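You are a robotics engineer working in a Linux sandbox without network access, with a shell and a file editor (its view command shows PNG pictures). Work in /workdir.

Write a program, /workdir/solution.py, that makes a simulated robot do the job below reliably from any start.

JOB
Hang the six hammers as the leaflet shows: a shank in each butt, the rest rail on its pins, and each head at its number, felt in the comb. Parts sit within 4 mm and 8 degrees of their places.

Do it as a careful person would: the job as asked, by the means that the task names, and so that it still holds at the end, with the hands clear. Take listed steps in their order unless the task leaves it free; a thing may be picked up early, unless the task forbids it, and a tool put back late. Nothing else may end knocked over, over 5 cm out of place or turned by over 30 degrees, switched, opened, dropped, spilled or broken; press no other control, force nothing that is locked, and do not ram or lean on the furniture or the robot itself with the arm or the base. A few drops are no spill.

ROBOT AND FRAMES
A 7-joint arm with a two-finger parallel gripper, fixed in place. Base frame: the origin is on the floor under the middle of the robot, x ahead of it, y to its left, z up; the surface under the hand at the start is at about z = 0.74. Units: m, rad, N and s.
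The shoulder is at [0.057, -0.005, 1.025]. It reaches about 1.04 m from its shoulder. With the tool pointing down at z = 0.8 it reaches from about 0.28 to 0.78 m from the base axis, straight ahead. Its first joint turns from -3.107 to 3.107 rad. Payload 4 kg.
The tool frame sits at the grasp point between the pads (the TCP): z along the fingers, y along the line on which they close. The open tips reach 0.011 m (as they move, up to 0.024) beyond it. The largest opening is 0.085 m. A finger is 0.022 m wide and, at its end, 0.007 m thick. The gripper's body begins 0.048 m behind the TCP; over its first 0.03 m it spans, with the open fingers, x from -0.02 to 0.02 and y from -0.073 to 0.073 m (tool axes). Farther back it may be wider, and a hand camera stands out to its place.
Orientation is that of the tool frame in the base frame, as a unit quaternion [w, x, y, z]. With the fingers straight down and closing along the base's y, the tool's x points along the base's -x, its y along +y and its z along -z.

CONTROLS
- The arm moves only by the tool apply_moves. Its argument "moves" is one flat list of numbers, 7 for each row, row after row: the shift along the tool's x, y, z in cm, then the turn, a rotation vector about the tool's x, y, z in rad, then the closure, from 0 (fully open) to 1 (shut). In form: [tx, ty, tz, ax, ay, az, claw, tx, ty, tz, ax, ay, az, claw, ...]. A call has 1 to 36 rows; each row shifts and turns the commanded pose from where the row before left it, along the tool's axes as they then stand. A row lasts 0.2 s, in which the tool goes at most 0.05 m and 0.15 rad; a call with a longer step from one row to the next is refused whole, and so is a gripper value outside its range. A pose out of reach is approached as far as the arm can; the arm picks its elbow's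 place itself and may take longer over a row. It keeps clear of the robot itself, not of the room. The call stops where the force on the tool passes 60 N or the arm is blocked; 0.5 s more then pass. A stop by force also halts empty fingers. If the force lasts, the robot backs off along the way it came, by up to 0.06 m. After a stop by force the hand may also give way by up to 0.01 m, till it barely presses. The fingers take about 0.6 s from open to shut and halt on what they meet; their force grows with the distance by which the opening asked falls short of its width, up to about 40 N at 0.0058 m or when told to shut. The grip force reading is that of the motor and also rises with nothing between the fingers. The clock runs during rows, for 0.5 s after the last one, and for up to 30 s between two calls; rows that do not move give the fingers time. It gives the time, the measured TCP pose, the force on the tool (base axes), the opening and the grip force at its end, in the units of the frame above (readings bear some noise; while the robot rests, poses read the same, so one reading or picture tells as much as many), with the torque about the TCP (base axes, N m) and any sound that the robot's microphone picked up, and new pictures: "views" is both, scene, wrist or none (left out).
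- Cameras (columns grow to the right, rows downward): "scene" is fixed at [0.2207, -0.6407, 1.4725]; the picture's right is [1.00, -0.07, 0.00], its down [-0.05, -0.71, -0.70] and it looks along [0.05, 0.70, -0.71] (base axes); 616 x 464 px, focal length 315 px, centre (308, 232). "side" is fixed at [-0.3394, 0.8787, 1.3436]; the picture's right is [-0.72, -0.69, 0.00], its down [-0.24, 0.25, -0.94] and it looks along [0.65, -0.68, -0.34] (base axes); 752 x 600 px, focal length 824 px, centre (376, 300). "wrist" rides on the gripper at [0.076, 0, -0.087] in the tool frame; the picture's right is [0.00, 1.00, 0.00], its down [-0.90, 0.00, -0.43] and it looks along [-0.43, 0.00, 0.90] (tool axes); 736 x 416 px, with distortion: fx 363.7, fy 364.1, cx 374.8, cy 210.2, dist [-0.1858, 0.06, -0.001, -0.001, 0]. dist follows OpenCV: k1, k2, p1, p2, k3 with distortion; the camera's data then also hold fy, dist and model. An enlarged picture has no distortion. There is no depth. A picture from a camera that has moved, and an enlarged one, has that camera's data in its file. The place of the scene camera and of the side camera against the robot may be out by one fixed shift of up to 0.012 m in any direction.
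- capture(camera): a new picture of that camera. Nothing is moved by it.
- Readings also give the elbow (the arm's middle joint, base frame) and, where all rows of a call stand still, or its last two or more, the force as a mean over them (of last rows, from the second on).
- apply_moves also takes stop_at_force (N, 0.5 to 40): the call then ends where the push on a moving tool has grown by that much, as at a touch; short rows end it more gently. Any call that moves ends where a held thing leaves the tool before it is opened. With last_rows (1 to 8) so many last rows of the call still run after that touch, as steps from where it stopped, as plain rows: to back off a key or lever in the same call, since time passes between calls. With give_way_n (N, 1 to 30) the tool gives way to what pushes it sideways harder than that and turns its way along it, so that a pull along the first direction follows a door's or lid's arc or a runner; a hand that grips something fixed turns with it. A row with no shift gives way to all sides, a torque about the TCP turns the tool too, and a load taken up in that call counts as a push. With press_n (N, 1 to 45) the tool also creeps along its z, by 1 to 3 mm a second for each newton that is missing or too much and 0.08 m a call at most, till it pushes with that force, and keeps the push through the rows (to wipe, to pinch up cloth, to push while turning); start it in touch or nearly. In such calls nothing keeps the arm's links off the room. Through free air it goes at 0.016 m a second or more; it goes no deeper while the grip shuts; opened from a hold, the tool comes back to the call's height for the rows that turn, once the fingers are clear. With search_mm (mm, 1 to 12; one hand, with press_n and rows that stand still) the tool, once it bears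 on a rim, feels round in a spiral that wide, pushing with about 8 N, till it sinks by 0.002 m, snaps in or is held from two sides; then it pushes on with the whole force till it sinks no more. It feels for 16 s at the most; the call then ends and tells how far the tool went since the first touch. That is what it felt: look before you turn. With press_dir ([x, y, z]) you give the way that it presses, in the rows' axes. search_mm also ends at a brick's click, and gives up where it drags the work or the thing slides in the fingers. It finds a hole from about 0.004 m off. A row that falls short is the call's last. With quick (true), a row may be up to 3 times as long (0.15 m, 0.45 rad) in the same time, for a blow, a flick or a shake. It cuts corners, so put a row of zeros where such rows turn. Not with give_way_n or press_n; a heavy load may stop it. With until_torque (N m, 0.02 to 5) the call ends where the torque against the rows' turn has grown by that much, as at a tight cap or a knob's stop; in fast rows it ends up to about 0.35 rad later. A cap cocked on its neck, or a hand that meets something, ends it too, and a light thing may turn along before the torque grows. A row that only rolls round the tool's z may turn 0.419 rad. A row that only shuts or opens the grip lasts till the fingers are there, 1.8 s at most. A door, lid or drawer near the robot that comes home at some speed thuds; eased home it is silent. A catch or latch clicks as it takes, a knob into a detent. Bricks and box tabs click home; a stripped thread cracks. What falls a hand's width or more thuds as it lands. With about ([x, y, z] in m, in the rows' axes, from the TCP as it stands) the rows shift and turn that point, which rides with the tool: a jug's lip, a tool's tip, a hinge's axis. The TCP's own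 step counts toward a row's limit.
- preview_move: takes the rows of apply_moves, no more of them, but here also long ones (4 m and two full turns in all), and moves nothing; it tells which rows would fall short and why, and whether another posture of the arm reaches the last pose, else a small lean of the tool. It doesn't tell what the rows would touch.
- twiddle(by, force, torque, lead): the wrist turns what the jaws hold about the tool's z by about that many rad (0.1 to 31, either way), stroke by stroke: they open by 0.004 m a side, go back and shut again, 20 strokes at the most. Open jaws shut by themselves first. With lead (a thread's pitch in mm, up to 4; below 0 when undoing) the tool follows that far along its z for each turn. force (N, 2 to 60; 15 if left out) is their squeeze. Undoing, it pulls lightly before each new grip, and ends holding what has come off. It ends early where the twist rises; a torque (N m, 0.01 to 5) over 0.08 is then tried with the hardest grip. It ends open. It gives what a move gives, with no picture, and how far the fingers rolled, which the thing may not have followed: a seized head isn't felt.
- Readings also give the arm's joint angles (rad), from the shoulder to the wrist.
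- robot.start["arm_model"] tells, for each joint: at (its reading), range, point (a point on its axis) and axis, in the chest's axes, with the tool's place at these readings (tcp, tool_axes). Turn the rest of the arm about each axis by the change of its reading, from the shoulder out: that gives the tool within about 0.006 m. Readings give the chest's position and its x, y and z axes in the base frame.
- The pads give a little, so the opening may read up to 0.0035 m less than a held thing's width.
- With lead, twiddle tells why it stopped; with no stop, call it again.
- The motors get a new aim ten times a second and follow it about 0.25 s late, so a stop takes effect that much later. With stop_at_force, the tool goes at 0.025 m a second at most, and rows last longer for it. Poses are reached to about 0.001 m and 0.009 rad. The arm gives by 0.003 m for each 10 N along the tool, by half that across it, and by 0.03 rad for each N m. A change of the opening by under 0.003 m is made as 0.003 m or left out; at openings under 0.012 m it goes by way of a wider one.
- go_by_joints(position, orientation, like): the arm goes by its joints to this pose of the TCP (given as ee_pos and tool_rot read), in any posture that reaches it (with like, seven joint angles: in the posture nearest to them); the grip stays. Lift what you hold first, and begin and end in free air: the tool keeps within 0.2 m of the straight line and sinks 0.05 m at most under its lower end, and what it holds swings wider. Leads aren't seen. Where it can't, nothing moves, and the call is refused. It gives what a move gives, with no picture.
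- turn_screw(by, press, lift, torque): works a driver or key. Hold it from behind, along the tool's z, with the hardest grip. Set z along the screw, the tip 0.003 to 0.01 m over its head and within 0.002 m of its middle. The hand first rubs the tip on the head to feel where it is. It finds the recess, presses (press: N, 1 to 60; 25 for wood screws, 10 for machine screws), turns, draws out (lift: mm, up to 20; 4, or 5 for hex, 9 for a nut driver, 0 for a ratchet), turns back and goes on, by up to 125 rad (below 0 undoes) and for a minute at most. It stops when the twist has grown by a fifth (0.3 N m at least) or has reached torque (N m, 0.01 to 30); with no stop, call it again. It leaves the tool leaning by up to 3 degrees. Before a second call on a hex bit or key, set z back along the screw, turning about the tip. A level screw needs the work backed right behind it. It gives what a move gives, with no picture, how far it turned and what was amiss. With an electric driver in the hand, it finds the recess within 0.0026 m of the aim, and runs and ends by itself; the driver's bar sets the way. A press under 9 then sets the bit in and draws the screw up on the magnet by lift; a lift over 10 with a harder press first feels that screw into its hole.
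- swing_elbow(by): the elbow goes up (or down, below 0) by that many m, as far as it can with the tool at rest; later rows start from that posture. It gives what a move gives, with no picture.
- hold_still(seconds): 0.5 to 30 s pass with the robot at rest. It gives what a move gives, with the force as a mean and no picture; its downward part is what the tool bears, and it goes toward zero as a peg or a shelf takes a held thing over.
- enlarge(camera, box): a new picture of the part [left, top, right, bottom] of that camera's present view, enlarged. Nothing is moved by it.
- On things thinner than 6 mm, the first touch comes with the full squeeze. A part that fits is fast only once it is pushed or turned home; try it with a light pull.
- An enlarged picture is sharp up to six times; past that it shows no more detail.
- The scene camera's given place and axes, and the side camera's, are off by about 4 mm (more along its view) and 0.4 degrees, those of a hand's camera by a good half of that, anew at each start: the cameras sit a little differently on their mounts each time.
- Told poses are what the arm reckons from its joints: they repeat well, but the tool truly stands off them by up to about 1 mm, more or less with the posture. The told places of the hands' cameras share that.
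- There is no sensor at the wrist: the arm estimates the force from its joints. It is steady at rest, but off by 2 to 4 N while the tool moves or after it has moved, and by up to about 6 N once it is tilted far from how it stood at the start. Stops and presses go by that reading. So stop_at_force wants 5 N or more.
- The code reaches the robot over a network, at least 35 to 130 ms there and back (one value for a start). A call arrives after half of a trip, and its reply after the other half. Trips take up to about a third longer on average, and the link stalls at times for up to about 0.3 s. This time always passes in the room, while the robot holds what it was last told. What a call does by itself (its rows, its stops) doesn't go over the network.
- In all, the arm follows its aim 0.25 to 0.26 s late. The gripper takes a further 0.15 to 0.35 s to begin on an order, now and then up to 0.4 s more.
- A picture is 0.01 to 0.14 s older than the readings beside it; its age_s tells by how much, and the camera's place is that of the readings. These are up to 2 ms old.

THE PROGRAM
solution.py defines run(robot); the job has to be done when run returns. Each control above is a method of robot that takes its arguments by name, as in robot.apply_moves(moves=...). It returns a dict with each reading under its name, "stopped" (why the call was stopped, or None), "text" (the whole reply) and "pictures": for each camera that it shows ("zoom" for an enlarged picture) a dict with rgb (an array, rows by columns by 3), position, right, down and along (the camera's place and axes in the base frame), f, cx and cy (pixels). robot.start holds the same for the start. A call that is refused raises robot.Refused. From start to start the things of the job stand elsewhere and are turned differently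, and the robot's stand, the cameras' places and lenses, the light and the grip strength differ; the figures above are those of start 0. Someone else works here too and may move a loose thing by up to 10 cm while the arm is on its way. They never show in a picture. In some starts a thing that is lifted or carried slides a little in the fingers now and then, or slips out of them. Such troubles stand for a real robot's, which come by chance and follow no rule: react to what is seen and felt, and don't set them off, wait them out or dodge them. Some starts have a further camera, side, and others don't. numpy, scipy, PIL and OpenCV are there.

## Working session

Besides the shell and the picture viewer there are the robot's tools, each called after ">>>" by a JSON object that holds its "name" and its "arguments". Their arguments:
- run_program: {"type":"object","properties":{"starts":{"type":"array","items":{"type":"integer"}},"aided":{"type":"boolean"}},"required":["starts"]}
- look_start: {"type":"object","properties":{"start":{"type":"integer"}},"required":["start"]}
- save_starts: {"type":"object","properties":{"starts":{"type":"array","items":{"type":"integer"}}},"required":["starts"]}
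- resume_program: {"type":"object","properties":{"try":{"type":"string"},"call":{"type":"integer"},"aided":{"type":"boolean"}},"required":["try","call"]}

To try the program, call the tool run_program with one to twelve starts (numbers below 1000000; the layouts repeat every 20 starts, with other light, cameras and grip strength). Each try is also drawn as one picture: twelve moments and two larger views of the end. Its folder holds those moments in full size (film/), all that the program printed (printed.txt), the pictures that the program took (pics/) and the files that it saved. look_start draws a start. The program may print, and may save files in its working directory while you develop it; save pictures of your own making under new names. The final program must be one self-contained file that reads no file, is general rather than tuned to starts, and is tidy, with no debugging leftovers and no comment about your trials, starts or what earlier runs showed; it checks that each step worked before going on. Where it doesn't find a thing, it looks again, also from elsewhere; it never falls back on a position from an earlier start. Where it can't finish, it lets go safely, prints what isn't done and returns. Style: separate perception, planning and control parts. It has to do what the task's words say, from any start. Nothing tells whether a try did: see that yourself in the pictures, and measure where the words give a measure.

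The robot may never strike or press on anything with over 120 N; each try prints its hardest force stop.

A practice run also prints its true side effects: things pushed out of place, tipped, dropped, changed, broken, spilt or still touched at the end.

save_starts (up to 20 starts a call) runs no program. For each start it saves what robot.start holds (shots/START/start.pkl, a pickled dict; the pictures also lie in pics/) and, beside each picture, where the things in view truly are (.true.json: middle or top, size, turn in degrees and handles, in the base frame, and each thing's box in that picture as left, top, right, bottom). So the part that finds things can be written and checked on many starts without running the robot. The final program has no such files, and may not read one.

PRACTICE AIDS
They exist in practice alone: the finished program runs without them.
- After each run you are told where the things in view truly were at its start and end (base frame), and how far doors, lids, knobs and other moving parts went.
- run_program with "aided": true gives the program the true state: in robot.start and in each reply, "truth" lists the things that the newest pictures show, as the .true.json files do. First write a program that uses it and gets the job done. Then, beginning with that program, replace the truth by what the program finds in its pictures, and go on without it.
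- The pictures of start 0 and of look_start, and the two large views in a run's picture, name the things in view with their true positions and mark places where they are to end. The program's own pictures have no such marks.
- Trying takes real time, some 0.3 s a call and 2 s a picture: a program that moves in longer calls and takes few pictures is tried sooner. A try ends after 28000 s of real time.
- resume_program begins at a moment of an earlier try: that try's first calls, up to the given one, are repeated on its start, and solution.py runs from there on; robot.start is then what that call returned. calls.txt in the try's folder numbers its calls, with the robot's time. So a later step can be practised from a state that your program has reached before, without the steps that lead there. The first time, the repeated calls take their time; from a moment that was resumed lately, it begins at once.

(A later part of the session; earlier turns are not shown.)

View /workdir/runs/036_start603/film.png

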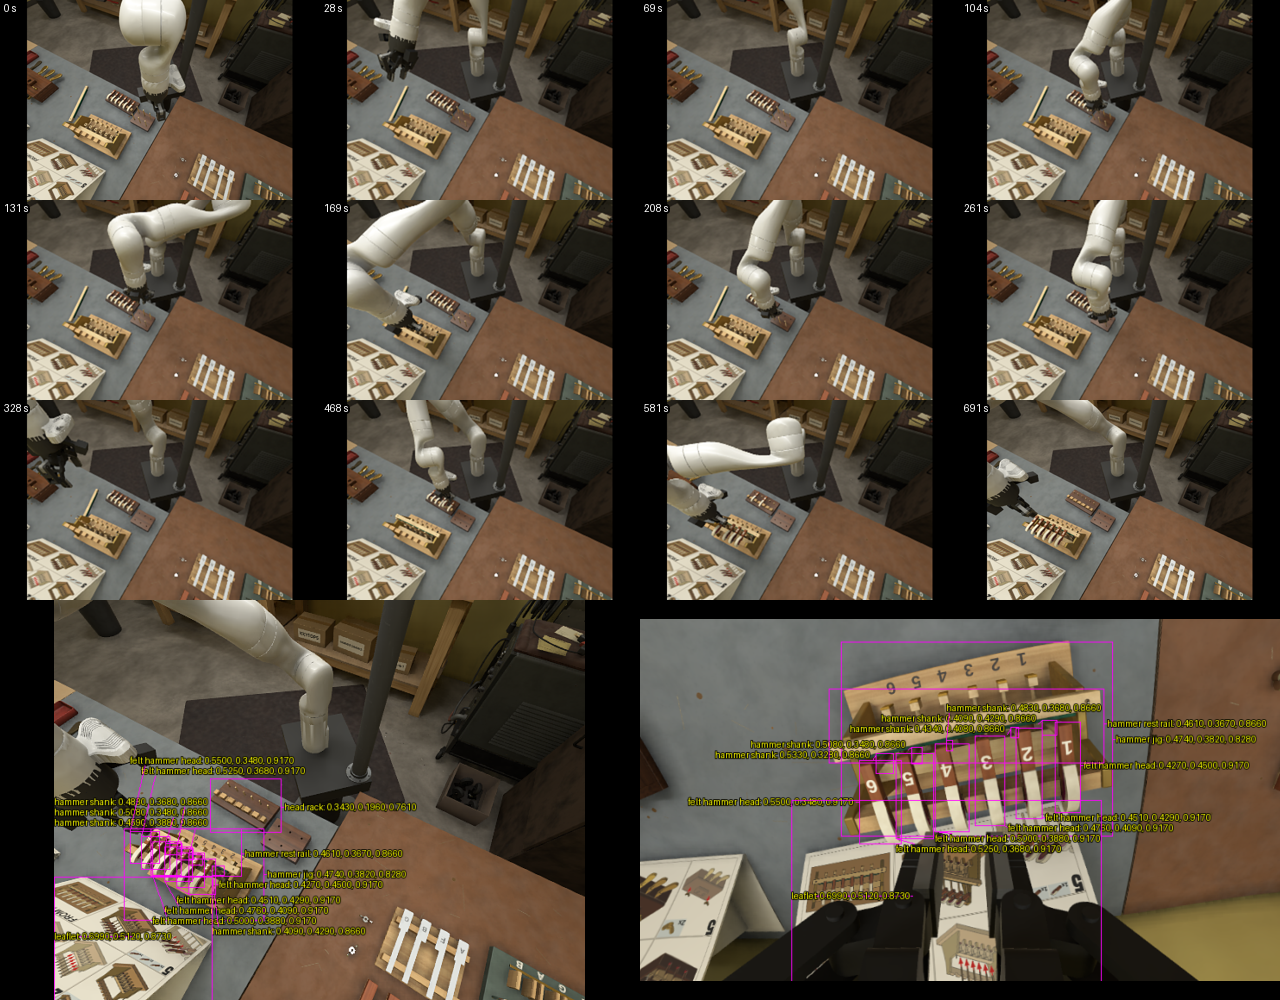

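>>> {"name": "run_program", "arguments": {"starts": [611,613,614,615,616,617,618,619,726,745,772,783]}}

```text
start 611: the program ran to its end; ended at 482 s after 355 calls; force stops 0; side effects: none; picture: runs/037_start611/film.png
truly, at the start (base frame, m): hammer jig middle [0.658, 0.067, 0.828], turned -86.0 degrees; hammer shank middle [0.396, 0.286, 0.802], turned -76.0 degrees; felt hammer head middle [0.472, 0.1, 0.779], turned -92.0 degrees; hammer shank middle [0.442, 0.298, 0.802], turned -76.0 degrees; felt hammer head middle [0.468, -0.028, 0.779], turned -92.0 degrees; hammer shank middle [0.406, 0.247, 0.802], turned -76.0 degrees; felt hammer head middle [0.47, 0.036, 0.779], turned -92.0 degrees; hammer shank middle [0.452, 0.259, 0.802], turned -76.0 degrees; felt hammer head middle [0.473, 0.132, 0.779], turned -92.0 degrees; hammer shank middle [0.416, 0.208, 0.802], turned -76.0 degrees; felt hammer head middle [0.469, 0.004, 0.779], turned -92.0 degrees; hammer shank middle [0.462, 0.22, 0.802], turned -76.0 degrees; felt hammer head middle [0.471, 0.068, 0.779], turned -92.0 degrees; hammer rest rail middle [0.524, -0.163, 0.748], turned 20.0 degrees; shank stand middle [0.429, 0.253, 0.755], turned -76.0 degrees
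truly, at the end (base frame, m): hammer jig middle [0.658, 0.067, 0.828], turned -86.0 degrees; hammer shank middle [0.651, 0.083, 0.867], turned -107.0 degrees; felt hammer head middle [0.674, 0.148, 0.917], turned -86.0 degrees; hammer shank middle [0.658, -0.013, 0.866], turned -115.0 degrees; felt hammer head middle [0.676, 0.117, 0.917], turned -86.0 degrees; hammer shank middle [0.65, 0.115, 0.866], turned -100.0 degrees; felt hammer head middle [0.677, 0.085, 0.917], turned -86.0 degrees; hammer shank middle [0.656, 0.019, 0.866], turned -106.0 degrees; felt hammer head middle [0.68, 0.053, 0.917], turned -86.0 degrees; hammer shank middle [0.647, 0.146, 0.866], turned -93.0 degrees; felt hammer head middle [0.683, 0.02, 0.917], turned -86.0 degrees; hammer shank middle [0.654, 0.051, 0.867], turned -100.0 degrees; felt hammer head middle [0.685, -0.011, 0.917], turned -86.0 degrees; hammer rest rail middle [0.639, 0.066, 0.866], turned -86.0 degrees; head rack middle [0.467, 0.052, 0.761], turned -91.0 degrees; leaflet middle [0.922, -0.034, 0.873], turned -90.0 degrees

start 613: the program ran to its end; ended at 572 s after 405 calls; force stops 0; side effects: none; picture: runs/037_start613/film.png
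truly, at the start (base frame, m): hammer jig middle [0.741, -0.093, 0.828], turned -86.0 degrees; hammer shank middle [0.509, 0.124, 0.802], turned -89.0 degrees; felt hammer head middle [0.552, -0.081, 0.779], turned -78.0 degrees; hammer shank middle [0.557, 0.124, 0.802], turned -89.0 degrees; felt hammer head middle [0.579, -0.206, 0.779], turned -78.0 degrees; hammer shank middle [0.51, 0.084, 0.802], turned -89.0 degrees; felt hammer head middle [0.566, -0.143, 0.779], turned -78.0 degrees; hammer shank middle [0.558, 0.084, 0.802], turned -89.0 degrees; felt hammer head middle [0.546, -0.05, 0.779], turned -78.0 degrees; hammer shank middle [0.51, 0.044, 0.802], turned -89.0 degrees; felt hammer head middle [0.573, -0.175, 0.779], turned -78.0 degrees; hammer shank middle [0.558, 0.044, 0.802], turned -89.0 degrees; felt hammer head middle [0.559, -0.112, 0.779], turned -78.0 degrees; hammer rest rail middle [0.761, -0.287, 0.748], turned 8.0 degrees; head rack middle [0.559, -0.129, 0.761], turned -78.0 degrees
truly, at the end (base frame, m): hammer jig middle [0.741, -0.093, 0.828], turned -86.0 degrees; hammer shank middle [0.735, -0.077, 0.867], turned -110.0 degrees; felt hammer head middle [0.756, -0.011, 0.917], turned -86.0 degrees; hammer shank middle [0.741, -0.173, 0.866], turned -118.0 degrees; felt hammer head middle [0.759, -0.042, 0.917], turned -88.0 degrees; hammer shank middle [0.732, -0.044, 0.867], turned -103.0 degrees; felt hammer head middle [0.762, -0.075, 0.917], turned -86.0 degrees; hammer shank middle [0.74, -0.141, 0.867], turned -102.0 degrees; felt hammer head middle [0.763, -0.107, 0.917], turned -86.0 degrees; hammer shank middle [0.73, -0.013, 0.866], turned -97.0 degrees; felt hammer head middle [0.767, -0.139, 0.917], turned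 -86.0 degrees; hammer shank middle [0.737, -0.109, 0.866], turned -102.0 degrees; felt hammer head middle [0.768, -0.171, 0.917], turned -87.0 degrees; hammer rest rail middle [0.721, -0.094, 0.866], turned -86.0 degrees; head rack middle [0.558, -0.129, 0.761], turned -78.0 degrees; leaflet middle [1.02, -0.093, 0.873], turned -86.0 degrees

start 614: the program ran to its end; ended at 754 s after 492 calls; force stops 0; side effects: none; picture: runs/037_start614/film.png
truly, at the start (base frame, m): hammer jig middle [0.722, 0.047, 0.828], turned 76.0 degrees; hammer shank middle [0.496, 0.27, 0.802], turned -96.0 degrees; felt hammer head middle [0.486, 0.066, 0.779], turned -82.0 degrees; hammer shank middle [0.543, 0.265, 0.802], turned -96.0 degrees; felt hammer head middle [0.504, -0.06, 0.779], turned -82.0 degrees; hammer shank middle [0.492, 0.23, 0.802], turned -96.0 degrees; felt hammer head middle [0.495, 0.003, 0.779], turned -82.0 degrees; hammer shank middle [0.539, 0.225, 0.802], turned -96.0 degrees; felt hammer head middle [0.481, 0.098, 0.779], turned -82.0 degrees; hammer shank middle [0.488, 0.19, 0.802], turned -96.0 degrees; felt hammer head middle [0.499, -0.029, 0.779], turned -82.0 degrees; hammer shank middle [0.535, 0.186, 0.802], turned -96.0 degrees; felt hammer head middle [0.49, 0.035, 0.779], turned -82.0 degrees; hammer rest rail middle [0.641, -0.226, 0.748], turned 14.0 degrees; shank stand middle [0.516, 0.228, 0.755], turned -96.0 degrees; head rack middle [0.488, 0.018, 0.761], turned -82.0 degrees
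truly, at the end (base frame, m): hammer jig middle [0.722, 0.047, 0.828], turned 76.0 degrees; hammer shank middle [0.723, 0.03, 0.866], turned -124.0 degrees; felt hammer head middle [0.682, -0.026, 0.917], turned 76.0 degrees; hammer shank middle [0.747, 0.123, 0.866], turned -115.0 degrees; felt hammer head middle [0.69, 0.005, 0.917], turned 76.0 degrees; hammer shank middle [0.715, -0.001, 0.866], turned -120.0 degrees; felt hammer head middle [0.697, 0.036, 0.917], turned 76.0 degrees; hammer shank middle [0.739, 0.092, 0.866], turned -115.0 degrees; felt hammer head middle [0.706, 0.067, 0.917], turned 75.0 degrees; hammer shank middle [0.708, -0.032, 0.866], turned -113.0 degrees; felt hammer head middle [0.713, 0.098, 0.917], turned 76.0 degrees; hammer shank middle [0.731, 0.061, 0.866], turned -116.0 degrees; felt hammer head middle [0.721, 0.129, 0.917], turned 76.0 degrees; hammer rest rail middle [0.741, 0.041, 0.866], turned 76.0 degrees; leaflet middle [0.952, 0.045, 0.873], turned -87.0 degrees; head rack middle [0.488, 0.017, 0.761], turned -82.0 degrees

start 615: the program ran to its end; ended at 611 s after 382 calls; force stops 0; side effects: none; picture: runs/037_start615/film.png
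truly, at the start (base frame, m): hammer jig middle [0.61, 0.072, 0.828], turned 96.0 degrees; hammer shank middle [0.374, 0.25, 0.802], turned -97.0 degrees; felt hammer head middle [0.422, -0.07, 0.779], turned -102.0 degrees; hammer shank middle [0.421, 0.244, 0.802], turned -97.0 degrees; felt hammer head middle [0.395, -0.195, 0.779], turned -102.0 degrees; hammer shank middle [0.369, 0.21, 0.802], turned -97.0 degrees; felt hammer head middle [0.408, -0.132, 0.779], turned -102.0 degrees; hammer shank middle [0.416, 0.204, 0.802], turned -97.0 degrees; felt hammer head middle [0.429, -0.038, 0.779], turned -102.0 degrees; hammer shank middle [0.364, 0.17, 0.802], turned -97.0 degrees; felt hammer head middle [0.401, -0.163, 0.779], turned -102.0 degrees; hammer shank middle [0.411, 0.164, 0.802], turned -97.0 degrees; felt hammer head middle [0.415, -0.101, 0.779], turned -102.0 degrees; hammer rest rail middle [0.59, -0.218, 0.748], turned -133.0 degrees; head rack middle [0.408, -0.116, 0.761], turned -102.0 degrees; shank stand middle [0.393, 0.207, 0.755], turned -97.0 degrees
truly, at the end (base frame, m): hammer jig middle [0.61, 0.072, 0.828], turned 96.0 degrees; hammer shank middle [0.613, 0.088, 0.866], turned -126.0 degrees; felt hammer head middle [0.597, -0.011, 0.917], turned 96.0 degrees; hammer shank middle [0.606, 0.151, 0.866], turned -116.0 degrees; felt hammer head middle [0.593, 0.022, 0.917], turned 96.0 degrees; hammer shank middle [0.62, 0.025, 0.866], turned -129.0 degrees; felt hammer head middle [0.592, 0.053, 0.917], turned 96.0 degrees; hammer shank middle [0.61, 0.12, 0.866], turned -114.0 degrees; felt hammer head middle [0.586, 0.085, 0.917], turned 97.0 degrees; hammer shank middle [0.623, -0.008, 0.866], turned -127.0 degrees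; felt hammer head middle [0.583, 0.117, 0.917], turned 97.0 degrees; hammer shank middle [0.617, 0.056, 0.867], turned -117.0 degrees; felt hammer head middle [0.58, 0.149, 0.917], turned 96.0 degrees; hammer rest rail middle [0.629, 0.073, 0.866], turned 96.0 degrees; leaflet middle [0.829, 0.017, 0.873], turned -89.0 degrees; shank stand middle [0.393, 0.206, 0.755], turned -97.0 degrees

start 616: the program ran to its end; ended at 546 s after 373 calls; force stops 0; side effects: none; picture: runs/037_start616/film.png
truly, at the start (base frame, m): hammer jig middle [0.647, -0.027, 0.828], turned -100.0 degrees; hammer shank middle [0.435, 0.243, 0.802], turned -104.0 degrees; felt hammer head middle [0.47, -0.046, 0.779], turned -84.0 degrees; hammer shank middle [0.481, 0.231, 0.802], turned -104.0 degrees; felt hammer head middle [0.483, -0.173, 0.779], turned -84.0 degrees; hammer shank middle [0.425, 0.204, 0.802], turned -104.0 degrees; felt hammer head middle [0.476, -0.11, 0.779], turned -84.0 degrees; hammer shank middle [0.471, 0.192, 0.802], turned -104.0 degrees; felt hammer head middle [0.467, -0.014, 0.779], turned -84.0 degrees; hammer shank middle [0.415, 0.165, 0.802], turned -104.0 degrees; felt hammer head middle [0.48, -0.142, 0.779], turned -84.0 degrees; hammer shank middle [0.461, 0.153, 0.802], turned -104.0 degrees; felt hammer head middle [0.473, -0.078, 0.779], turned -84.0 degrees; hammer rest rail middle [0.589, -0.311, 0.748], turned -10.0 degrees; head rack middle [0.471, -0.094, 0.761], turned -84.0 degrees; shank stand middle [0.448, 0.198, 0.755], turned -104.0 degrees
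truly, at the end (base frame, m): hammer jig middle [0.647, -0.027, 0.828], turned -100.0 degrees; hammer shank middle [0.639, -0.042, 0.866], turned -141.0 degrees; felt hammer head middle [0.682, 0.048, 0.917], turned -99.0 degrees; hammer shank middle [0.628, -0.105, 0.867], turned -143.0 degrees; felt hammer head middle [0.675, 0.018, 0.917], turned -99.0 degrees; hammer shank middle [0.649, 0.022, 0.867], turned -131.0 degrees; felt hammer head middle [0.671, -0.015, 0.917], turned -99.0 degrees; hammer shank middle [0.633, -0.073, 0.866], turned -137.0 degrees; felt hammer head middle [0.665, -0.046, 0.917], turned -99.0 degrees; hammer shank middle [0.655, 0.053, 0.866], turned -124.0 degrees; felt hammer head middle [0.66, -0.078, 0.917], turned -100.0 degrees; hammer shank middle [0.644, -0.01, 0.866], turned -126.0 degrees; felt hammer head middle [0.653, -0.109, 0.917], turned -99.0 degrees; hammer rest rail middle [0.627, -0.023, 0.866], turned -99.0 degrees; leaflet middle [0.896, 0.056, 0.873], turned -94.0 degrees; head rack middle [0.471, -0.095, 0.761], turned -84.0 degrees

start 617: the program ran to its end; ended at 549 s after 307 calls; force stops 0; side effects: none; picture: runs/037_start617/film.png
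truly, at the start (base frame, m): hammer jig middle [0.741, -0.114, 0.828], turned -84.0 degrees; hammer shank middle [0.6, 0.149, 0.802], turned -84.0 degrees; felt hammer head middle [0.558, -0.142, 0.779], turned -87.0 degrees; hammer shank middle [0.647, 0.154, 0.802], turned -84.0 degrees; felt hammer head middle [0.564, -0.27, 0.779], turned -87.0 degrees; hammer shank middle [0.604, 0.11, 0.802], turned -84.0 degrees; felt hammer head middle [0.561, -0.206, 0.779], turned -87.0 degrees; hammer shank middle [0.651, 0.114, 0.802], turned -84.0 degrees; felt hammer head middle [0.557, -0.11, 0.779], turned -87.0 degrees; hammer shank middle [0.608, 0.07, 0.802], turned -84.0 degrees; felt hammer head middle [0.563, -0.238, 0.779], turned -87.0 degrees; hammer shank middle [0.655, 0.075, 0.802], turned -84.0 degrees; felt hammer head middle [0.56, -0.174, 0.779], turned -87.0 degrees; hammer rest rail middle [0.747, -0.386, 0.748], turned 19.0 degrees; head rack middle [0.557, -0.19, 0.761], turned -87.0 degrees
truly, at the end (base frame, m): hammer jig middle [0.741, -0.114, 0.828], turned -84.0 degrees; hammer shank middle [0.734, -0.099, 0.866], turned -108.0 degrees; felt hammer head middle [0.558, -0.142, 0.779], turned -87.0 degrees; hammer shank middle [0.744, -0.194, 0.866], turned -115.0 degrees; felt hammer head middle [0.564, -0.27, 0.779], turned -87.0 degrees; hammer shank middle [0.731, -0.067, 0.866], turned -101.0 degrees; felt hammer head middle [0.561, -0.206, 0.779], turned -87.0 degrees; hammer shank middle [0.741, -0.163, 0.866], turned -108.0 degrees; felt hammer head middle [0.557, -0.11, 0.779], turned -87.0 degrees; hammer shank middle [0.727, -0.035, 0.866], turned 70.0 degrees; felt hammer head middle [0.563, -0.238, 0.779], turned -87.0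 degrees; hammer shank middle [0.737, -0.131, 0.866], turned -103.0 degrees; felt hammer head middle [0.56, -0.174, 0.779], turned -87.0 degrees; hammer rest rail middle [0.806, -0.459, 0.748], turned 18.0 degrees
Stopped: cannot get at the rail. Not hung: the rail, head 1, head 2, head 3, head 4, head 5, head 6.

start 618: the program ran to its end; ended at 538 s after 372 calls; force stops 0; side effects: none; picture: runs/037_start618/film.png
truly, at the start (base frame, m): hammer jig middle [0.67, 0.118, 0.828], turned -89.0 degrees; hammer shank middle [0.421, 0.29, 0.802], turned -77.0 degrees; felt hammer head middle [0.435, 0.068, 0.779], turned -79.0 degrees; hammer shank middle [0.467, 0.3, 0.802], turned -77.0 degrees; felt hammer head middle [0.46, -0.057, 0.779], turned -79.0 degrees; hammer shank middle [0.43, 0.251, 0.802], turned -77.0 degrees; felt hammer head middle [0.447, 0.005, 0.779], turned -79.0 degrees; hammer shank middle [0.476, 0.261, 0.802], turned -77.0 degrees; felt hammer head middle [0.428, 0.099, 0.779], turned -79.0 degrees; hammer shank middle [0.438, 0.212, 0.802], turned -77.0 degrees; felt hammer head middle [0.454, -0.026, 0.779], turned -79.0 degrees; hammer shank middle [0.485, 0.222, 0.802], turned -77.0 degrees; felt hammer head middle [0.441, 0.037, 0.779], turned -79.0 degrees; hammer rest rail middle [0.497, -0.149, 0.748], turned -174.0 degrees; head rack middle [0.44, 0.02, 0.761], turned -79.0 degrees; shank stand middle [0.453, 0.256, 0.755], turned -77.0 degrees
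truly, at the end (base frame, m): hammer jig middle [0.67, 0.118, 0.828], turned -89.0 degrees; hammer shank middle [0.665, 0.134, 0.867], turned -103.0 degrees; felt hammer head middle [0.689, 0.198, 0.917], turned -89.0 degrees; hammer shank middle [0.665, 0.038, 0.867], turned -109.0 degrees; felt hammer head middle [0.691, 0.166, 0.917], turned -89.0 degrees; hammer shank middle [0.664, 0.166, 0.866], turned -97.0 degrees; felt hammer head middle [0.693, 0.135, 0.917], turned -89.0 degrees; hammer shank middle [0.666, 0.07, 0.866], turned -103.0 degrees; felt hammer head middle [0.691, 0.102, 0.917], turned -88.0 degrees; hammer shank middle [0.663, 0.198, 0.867], turned -88.0 degrees; felt hammer head middle [0.692, 0.07, 0.917], turned -89.0 degrees; hammer shank middle [0.665, 0.102, 0.867], turned -96.0 degrees; felt hammer head middle [0.691, 0.038, 0.917], turned -89.0 degrees; hammer rest rail middle [0.65, 0.118, 0.866], turned -89.0 degrees; leaflet middle [0.916, 0.02, 0.873], turned -86.0 degrees; head rack middle [0.441, 0.018, 0.761], turned -79.0 degrees

start 619: the program ran to its end; ended at 513 s after 363 calls; force stops 0; side effects: none; picture: runs/037_start619/film.png
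truly, at the start (base frame, m): hammer jig middle [0.727, -0.014, 0.828], turned 89.0 degrees; hammer shank middle [0.542, 0.192, 0.802], turned -100.0 degrees; felt hammer head middle [0.579, -0.104, 0.779], turned -96.0 degrees; hammer shank middle [0.589, 0.184, 0.802], turned -100.0 degrees; felt hammer head middle [0.565, -0.231, 0.779], turned -96.0 degrees; hammer shank middle [0.535, 0.153, 0.802], turned -100.0 degrees; felt hammer head middle [0.572, -0.168, 0.779], turned -96.0 degrees; hammer shank middle [0.582, 0.145, 0.802], turned -100.0 degrees; felt hammer head middle [0.583, -0.072, 0.779], turned -96.0 degrees; hammer shank middle [0.528, 0.113, 0.802], turned -100.0 degrees; felt hammer head middle [0.569, -0.2, 0.779], turned -96.0 degrees; hammer shank middle [0.575, 0.105, 0.802], turned -100.0 degrees; felt hammer head middle [0.576, -0.136, 0.779], turned -96.0 degrees; hammer rest rail middle [0.725, -0.307, 0.748], turned -176.0 degrees; head rack middle [0.57, -0.151, 0.761], turned -96.0 degrees; shank stand middle [0.559, 0.149, 0.755], turned -100.0 degrees
truly, at the end (base frame, m): hammer jig middle [0.727, -0.014, 0.828], turned 89.0 degrees; hammer shank middle [0.731, -0.03, 0.866], turned -125.0 degrees; felt hammer head middle [0.704, -0.093, 0.917], turned 89.0 degrees; hammer shank middle [0.733, 0.066, 0.867], turned -111.0 degrees; felt hammer head middle [0.705, -0.061, 0.917], turned 89.0 degrees; hammer shank middle [0.731, -0.062, 0.867], turned -124.0 degrees; felt hammer head middle [0.704, -0.029, 0.917], turned 89.0 degrees; hammer shank middle [0.733, 0.034, 0.866], turned -111.0 degrees; felt hammer head middle [0.705, 0.003, 0.917], turned 89.0 degrees; hammer shank middle [0.73, -0.094, 0.866], turned -122.0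 degrees; felt hammer head middle [0.706, 0.034, 0.917], turned 89.0 degrees; hammer shank middle [0.732, 0.002, 0.866], turned -111.0 degrees; felt hammer head middle [0.706, 0.067, 0.917], turned 89.0 degrees; hammer rest rail middle [0.746, -0.014, 0.866], turned 89.0 degrees; leaflet middle [0.971, -0.011, 0.873], turned -89.0 degrees; head rack middle [0.57, -0.152, 0.761], turned -96.0 degrees

start 726: the program ran to its end; ended at 601 s after 404 calls; force stops 0; side effects: none; picture: runs/037_start726/film.png
truly, at the start (base frame, m): hammer jig middle [0.776, 0.105, 0.828], turned 84.0 degrees; hammer shank middle [0.522, 0.332, 0.802], turned -73.0 degrees; felt hammer head middle [0.557, 0.122, 0.779], turned -68.0 degrees; hammer shank middle [0.568, 0.346, 0.802], turned -73.0 degrees; felt hammer head middle [0.605, 0.004, 0.779], turned -68.0 degrees; hammer shank middle [0.534, 0.293, 0.802], turned -73.0 degrees; felt hammer head middle [0.581, 0.063, 0.779], turned -68.0 degrees; hammer shank middle [0.58, 0.307, 0.802], turned -73.0 degrees; felt hammer head middle [0.545, 0.152, 0.779], turned -68.0 degrees; hammer shank middle [0.546, 0.255, 0.802], turned -73.0 degrees; felt hammer head middle [0.593, 0.034, 0.779], turned -68.0 degrees; hammer shank middle [0.592, 0.269, 0.802], turned -73.0 degrees; felt hammer head middle [0.569, 0.093, 0.779], turned -68.0 degrees; hammer rest rail middle [0.744, -0.208, 0.748], turned -118.0 degrees
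truly, at the end (base frame, m): hammer jig middle [0.776, 0.105, 0.828], turned 84.0 degrees; hammer shank middle [0.779, 0.088, 0.866], turned -103.0 degrees; felt hammer head middle [0.747, 0.027, 0.917], turned 85.0 degrees; hammer shank middle [0.789, 0.184, 0.867], turned -93.0 degrees; felt hammer head middle [0.75, 0.059, 0.917], turned 84.0 degrees; hammer shank middle [0.776, 0.056, 0.866], turned -100.0 degrees; felt hammer head middle [0.752, 0.091, 0.917], turned 85.0 degrees; hammer shank middle [0.785, 0.152, 0.866], turned -65.0 degrees; felt hammer head middle [0.756, 0.123, 0.917], turned 84.0 degrees; hammer shank middle [0.773, 0.025, 0.866], turned -99.0 degrees; felt hammer head middle [0.759, 0.154, 0.917], turned 84.0 degrees; hammer shank middle [0.782, 0.12, 0.866], turned -89.0 degrees; felt hammer head middle [0.763, 0.187, 0.917], turned 84.0 degrees; hammer rest rail middle [0.795, 0.103, 0.866], turned 84.0 degrees; leaflet middle [0.99, 0.105, 0.873], turned -91.0 degrees; head rack middle [0.571, 0.076, 0.761], turned -68.0 degrees

start 745: the program ran to its end; ended at 664 s after 436 calls; force stops 0; side effects: none; picture: runs/037_start745/film.png
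truly, at the start (base frame, m): hammer jig middle [0.783, 0.101, 0.828], turned -114.0 degrees; hammer shank middle [0.567, 0.288, 0.802], turned -128.0 degrees; felt hammer head middle [0.546, 0.079, 0.779], turned -95.0 degrees; hammer shank middle [0.605, 0.259, 0.802], turned -128.0 degrees; felt hammer head middle [0.535, -0.048, 0.779], turned -95.0 degrees; hammer shank middle [0.543, 0.257, 0.802], turned -128.0 degrees; felt hammer head middle [0.541, 0.016, 0.779], turned -95.0 degrees; hammer shank middle [0.58, 0.227, 0.802], turned -128.0 degrees; felt hammer head middle [0.549, 0.111, 0.779], turned -95.0 degrees; hammer shank middle [0.518, 0.225, 0.802], turned -128.0 degrees; felt hammer head middle [0.538, -0.016, 0.779], turned -95.0 degrees; hammer shank middle [0.556, 0.196, 0.802], turned -128.0 degrees; felt hammer head middle [0.543, 0.047, 0.779], turned -95.0 degrees; hammer rest rail middle [0.745, -0.184, 0.748], turned 38.0 degrees; head rack middle [0.538, 0.032, 0.761], turned -95.0 degrees
truly, at the end (base frame, m): hammer jig middle [0.783, 0.101, 0.828], turned -114.0 degrees; hammer shank middle [0.758, 0.059, 0.866], turned -155.0 degrees; felt hammer head middle [0.836, 0.165, 0.917], turned -114.0 degrees; hammer shank middle [0.746, 0.03, 0.866], turned -152.0 degrees; felt hammer head middle [0.822, 0.136, 0.917], turned -114.0 degrees; hammer shank middle [0.785, 0.117, 0.867], turned -147.0 degrees; felt hammer head middle [0.81, 0.107, 0.917], turned -114.0 degrees; hammer shank middle [0.772, 0.089, 0.866], turned -145.0 degrees; felt hammer head middle [0.796, 0.078, 0.917], turned -114.0 degrees; hammer shank middle [0.811, 0.176, 0.867], turned -141.0 degrees; felt hammer head middle [0.782, 0.048, 0.917], turned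 -114.0 degrees; hammer shank middle [0.798, 0.147, 0.866], turned -137.0 degrees; felt hammer head middle [0.77, 0.019, 0.917], turned -114.0 degrees; hammer rest rail middle [0.765, 0.109, 0.866], turned -114.0 degrees; leaflet middle [1.036, 0.1, 0.873], turned -90.0 degrees; head rack middle [0.538, 0.033, 0.761], turned -95.0 degrees

start 772: the program ran to its end; ended at 775 s after 481 calls; force stops 0; side effects: none; picture: runs/037_start772/film.png
truly, at the start (base frame, m): hammer jig middle [0.744, -0.011, 0.828], turned 64.0 degrees; hammer shank middle [0.461, 0.17, 0.802], turned -64.0 degrees; felt hammer head middle [0.54, -0.018, 0.779], turned -102.0 degrees; hammer shank middle [0.504, 0.191, 0.802], turned -64.0 degrees; felt hammer head middle [0.513, -0.143, 0.779], turned -102.0 degrees; hammer shank middle [0.479, 0.134, 0.802], turned -64.0 degrees; felt hammer head middle [0.527, -0.08, 0.779], turned -102.0 degrees; hammer shank middle [0.522, 0.155, 0.802], turned -64.0 degrees; felt hammer head middle [0.547, 0.013, 0.779], turned -102.0 degrees; hammer shank middle [0.497, 0.098, 0.802], turned -64.0 degrees; felt hammer head middle [0.52, -0.112, 0.779], turned -102.0 degrees; hammer shank middle [0.54, 0.119, 0.802], turned -64.0 degrees; felt hammer head middle [0.533, -0.049, 0.779], turned -102.0 degrees; hammer rest rail middle [0.709, -0.282, 0.748], turned 159.0 degrees; shank stand middle [0.501, 0.144, 0.755], turned -64.0 degrees; head rack middle [0.526, -0.064, 0.761], turned -102.0 degrees
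truly, at the end (base frame, m): hammer jig middle [0.744, -0.011, 0.828], turned 64.0 degrees; hammer shank middle [0.714, -0.086, 0.866], turned -101.0 degrees; felt hammer head middle [0.69, -0.074, 0.917], turned 64.0 degrees; hammer shank middle [0.756, 0.001, 0.866], turned -87.0 degrees; felt hammer head middle [0.705, -0.045, 0.917], turned 64.0 degrees; hammer shank middle [0.728, -0.057, 0.866], turned -86.0 degrees; felt hammer head middle [0.719, -0.016, 0.917], turned 64.0 degrees; hammer shank middle [0.77, 0.03, 0.866], turned -79.0 degrees; felt hammer head middle [0.732, 0.012, 0.917], turned 64.0 degrees; hammer shank middle [0.742, -0.028, 0.866], turned -76.0 degrees; felt hammer head middle [0.746, 0.041, 0.917], turned 64.0 degrees; hammer shank middle [0.784, 0.059, 0.866], turned -72.0 degrees; felt hammer head middle [0.76, 0.07, 0.917], turned 65.0 degrees; hammer rest rail middle [0.762, -0.02, 0.866], turned 64.0 degrees; leaflet middle [0.986, 0.0, 0.873], turned -90.0 degrees; head rack middle [0.525, -0.066, 0.761], turned -102.0 degrees

start 783: the program ran to its end; ended at 579 s after 397 calls; force stops 0; side effects: none; picture: runs/037_start783/film.png
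truly, at the start (base frame, m): hammer jig middle [0.474, 0.382, 0.828], turned -39.0 degrees; hammer shank middle [0.196, 0.366, 0.802], turned -44.0 degrees; felt hammer head middle [0.314, 0.234, 0.779], turned -46.0 degrees; hammer shank middle [0.229, 0.4, 0.802], turned -44.0 degrees; felt hammer head middle [0.402, 0.141, 0.779], turned -46.0 degrees; hammer shank middle [0.225, 0.338, 0.802], turned -44.0 degrees; felt hammer head middle [0.358, 0.187, 0.779], turned -46.0 degrees; hammer shank middle [0.258, 0.372, 0.802], turned -44.0 degrees; felt hammer head middle [0.291, 0.257, 0.779], turned -46.0 degrees; hammer shank middle [0.253, 0.31, 0.802], turned -44.0 degrees; felt hammer head middle [0.38, 0.164, 0.779], turned -46.0 degrees; hammer shank middle [0.287, 0.345, 0.802], turned -44.0 degrees; felt hammer head middle [0.336, 0.21, 0.779], turned -46.0 degrees; hammer rest rail middle [0.612, 0.127, 0.748], turned 68.0 degrees; head rack middle [0.344, 0.196, 0.761], turned -46.0 degrees; shank stand middle [0.241, 0.355, 0.755], turned -44.0 degrees
truly, at the end (base frame, m): hammer jig middle [0.474, 0.382, 0.828], turned -39.0 degrees; hammer shank middle [0.459, 0.389, 0.866], turned -69.0 degrees; felt hammer head middle [0.426, 0.449, 0.917], turned -39.0 degrees; hammer shank middle [0.533, 0.328, 0.866], turned -79.0 degrees; felt hammer head middle [0.451, 0.43, 0.917], turned -39.0 degrees; hammer shank middle [0.434, 0.409, 0.866], turned -59.0 degrees; felt hammer head middle [0.475, 0.409, 0.917], turned -39.0 degrees; hammer shank middle [0.508, 0.348, 0.866], turned -68.0 degrees; felt hammer head middle [0.501, 0.39, 0.917], turned -39.0 degrees; hammer shank middle [0.409, 0.429, 0.866], turned -51.0 degrees; felt hammer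 head middle [0.525, 0.368, 0.917], turned -39.0 degrees; hammer shank middle [0.484, 0.369, 0.867], turned -59.0 degrees; felt hammer head middle [0.55, 0.348, 0.917], turned -39.0 degrees; hammer rest rail middle [0.462, 0.368, 0.866], turned -39.0 degrees; leaflet middle [0.699, 0.512, 0.873], turned -38.0 degrees; head rack middle [0.344, 0.196, 0.761], turned -46.0 degrees
```

View /workdir/runs/037_start617/film.png

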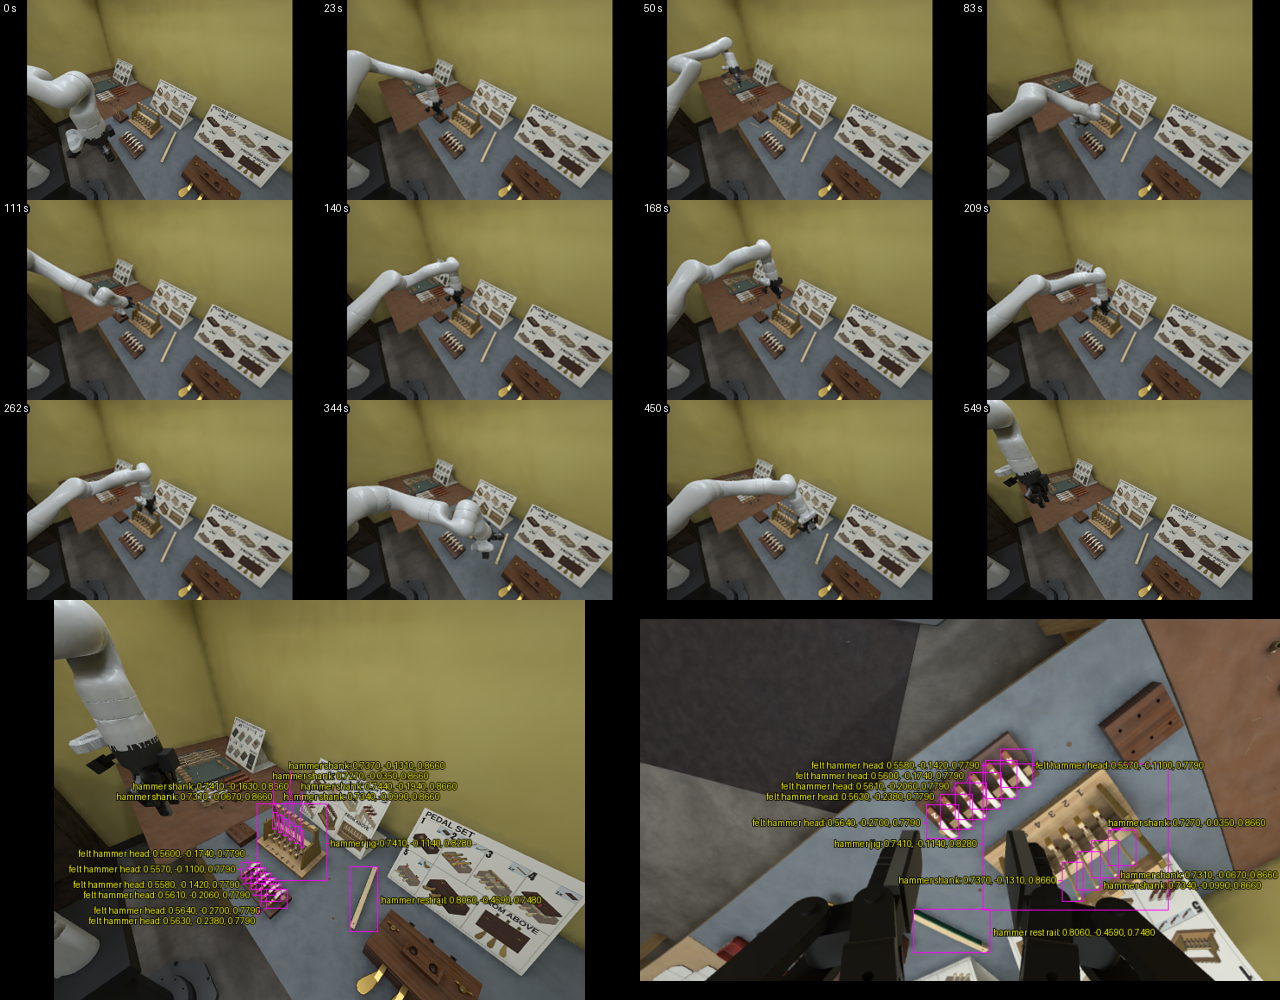

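```bash
cd /workdir; for d in runs/037_*; do echo "== $d $(head -c 300 $d/printed.txt)"; done; tail -25 runs/037_start617/calls.txt | cut -c1-170; ls runs/037_start617/pics | tail -12; wc -l src/*.py
```

```text
== runs/037_start611 
== runs/037_start613 
== runs/037_start614 
== runs/037_start615 
== runs/037_start616 
== runs/037_start617 Stopped: cannot get at the rail. Not hung: the rail, head 1, head 2, head 3, head 4, head 5, head 6.
== runs/037_start618 
== runs/037_start619 
== runs/037_start726 
== runs/037_start745 
== runs/037_start772 
== runs/037_start783 
283 469.9 s enlarge
284 470.0 s enlarge
285 474.1 s apply_moves
286 474.1 s capture
287 481.9 s apply_moves
288 485.6 s apply_moves
289 485.6 s capture
290 487.2 s apply_moves
291 487.2 s capture
292 508.9 s apply_moves
293 510.8 s apply_moves
294 510.9 s enlarge
295 512.4 s apply_moves
296 512.5 s enlarge
297 520.5 s apply_moves
298 523.4 s apply_moves
299 523.5 s enlarge
300 527.0 s apply_moves
301 534.8 s apply_moves
302 537.7 s apply_moves
303 537.8 s capture
304 545.6 s apply_moves
305 548.0 s apply_moves
306 548.0 s capture
307 549.3 s apply_moves
331_wrist.json
331_wrist.png
335_zoom.json
335_zoom.png
337_zoom.json
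337_zoom.png
340_zoom.json
340_zoom.png
345_wrist.json
345_wrist.png
348_wrist.json
348_wrist.png
   410 src/a_model.py
   361 src/b_vision.py
   258 src/c_bench.py
   393 src/d_plan.py
   171 src/e_control.py
   493 src/f_job.py
   107 src/z_debug.py
  2193 total
```

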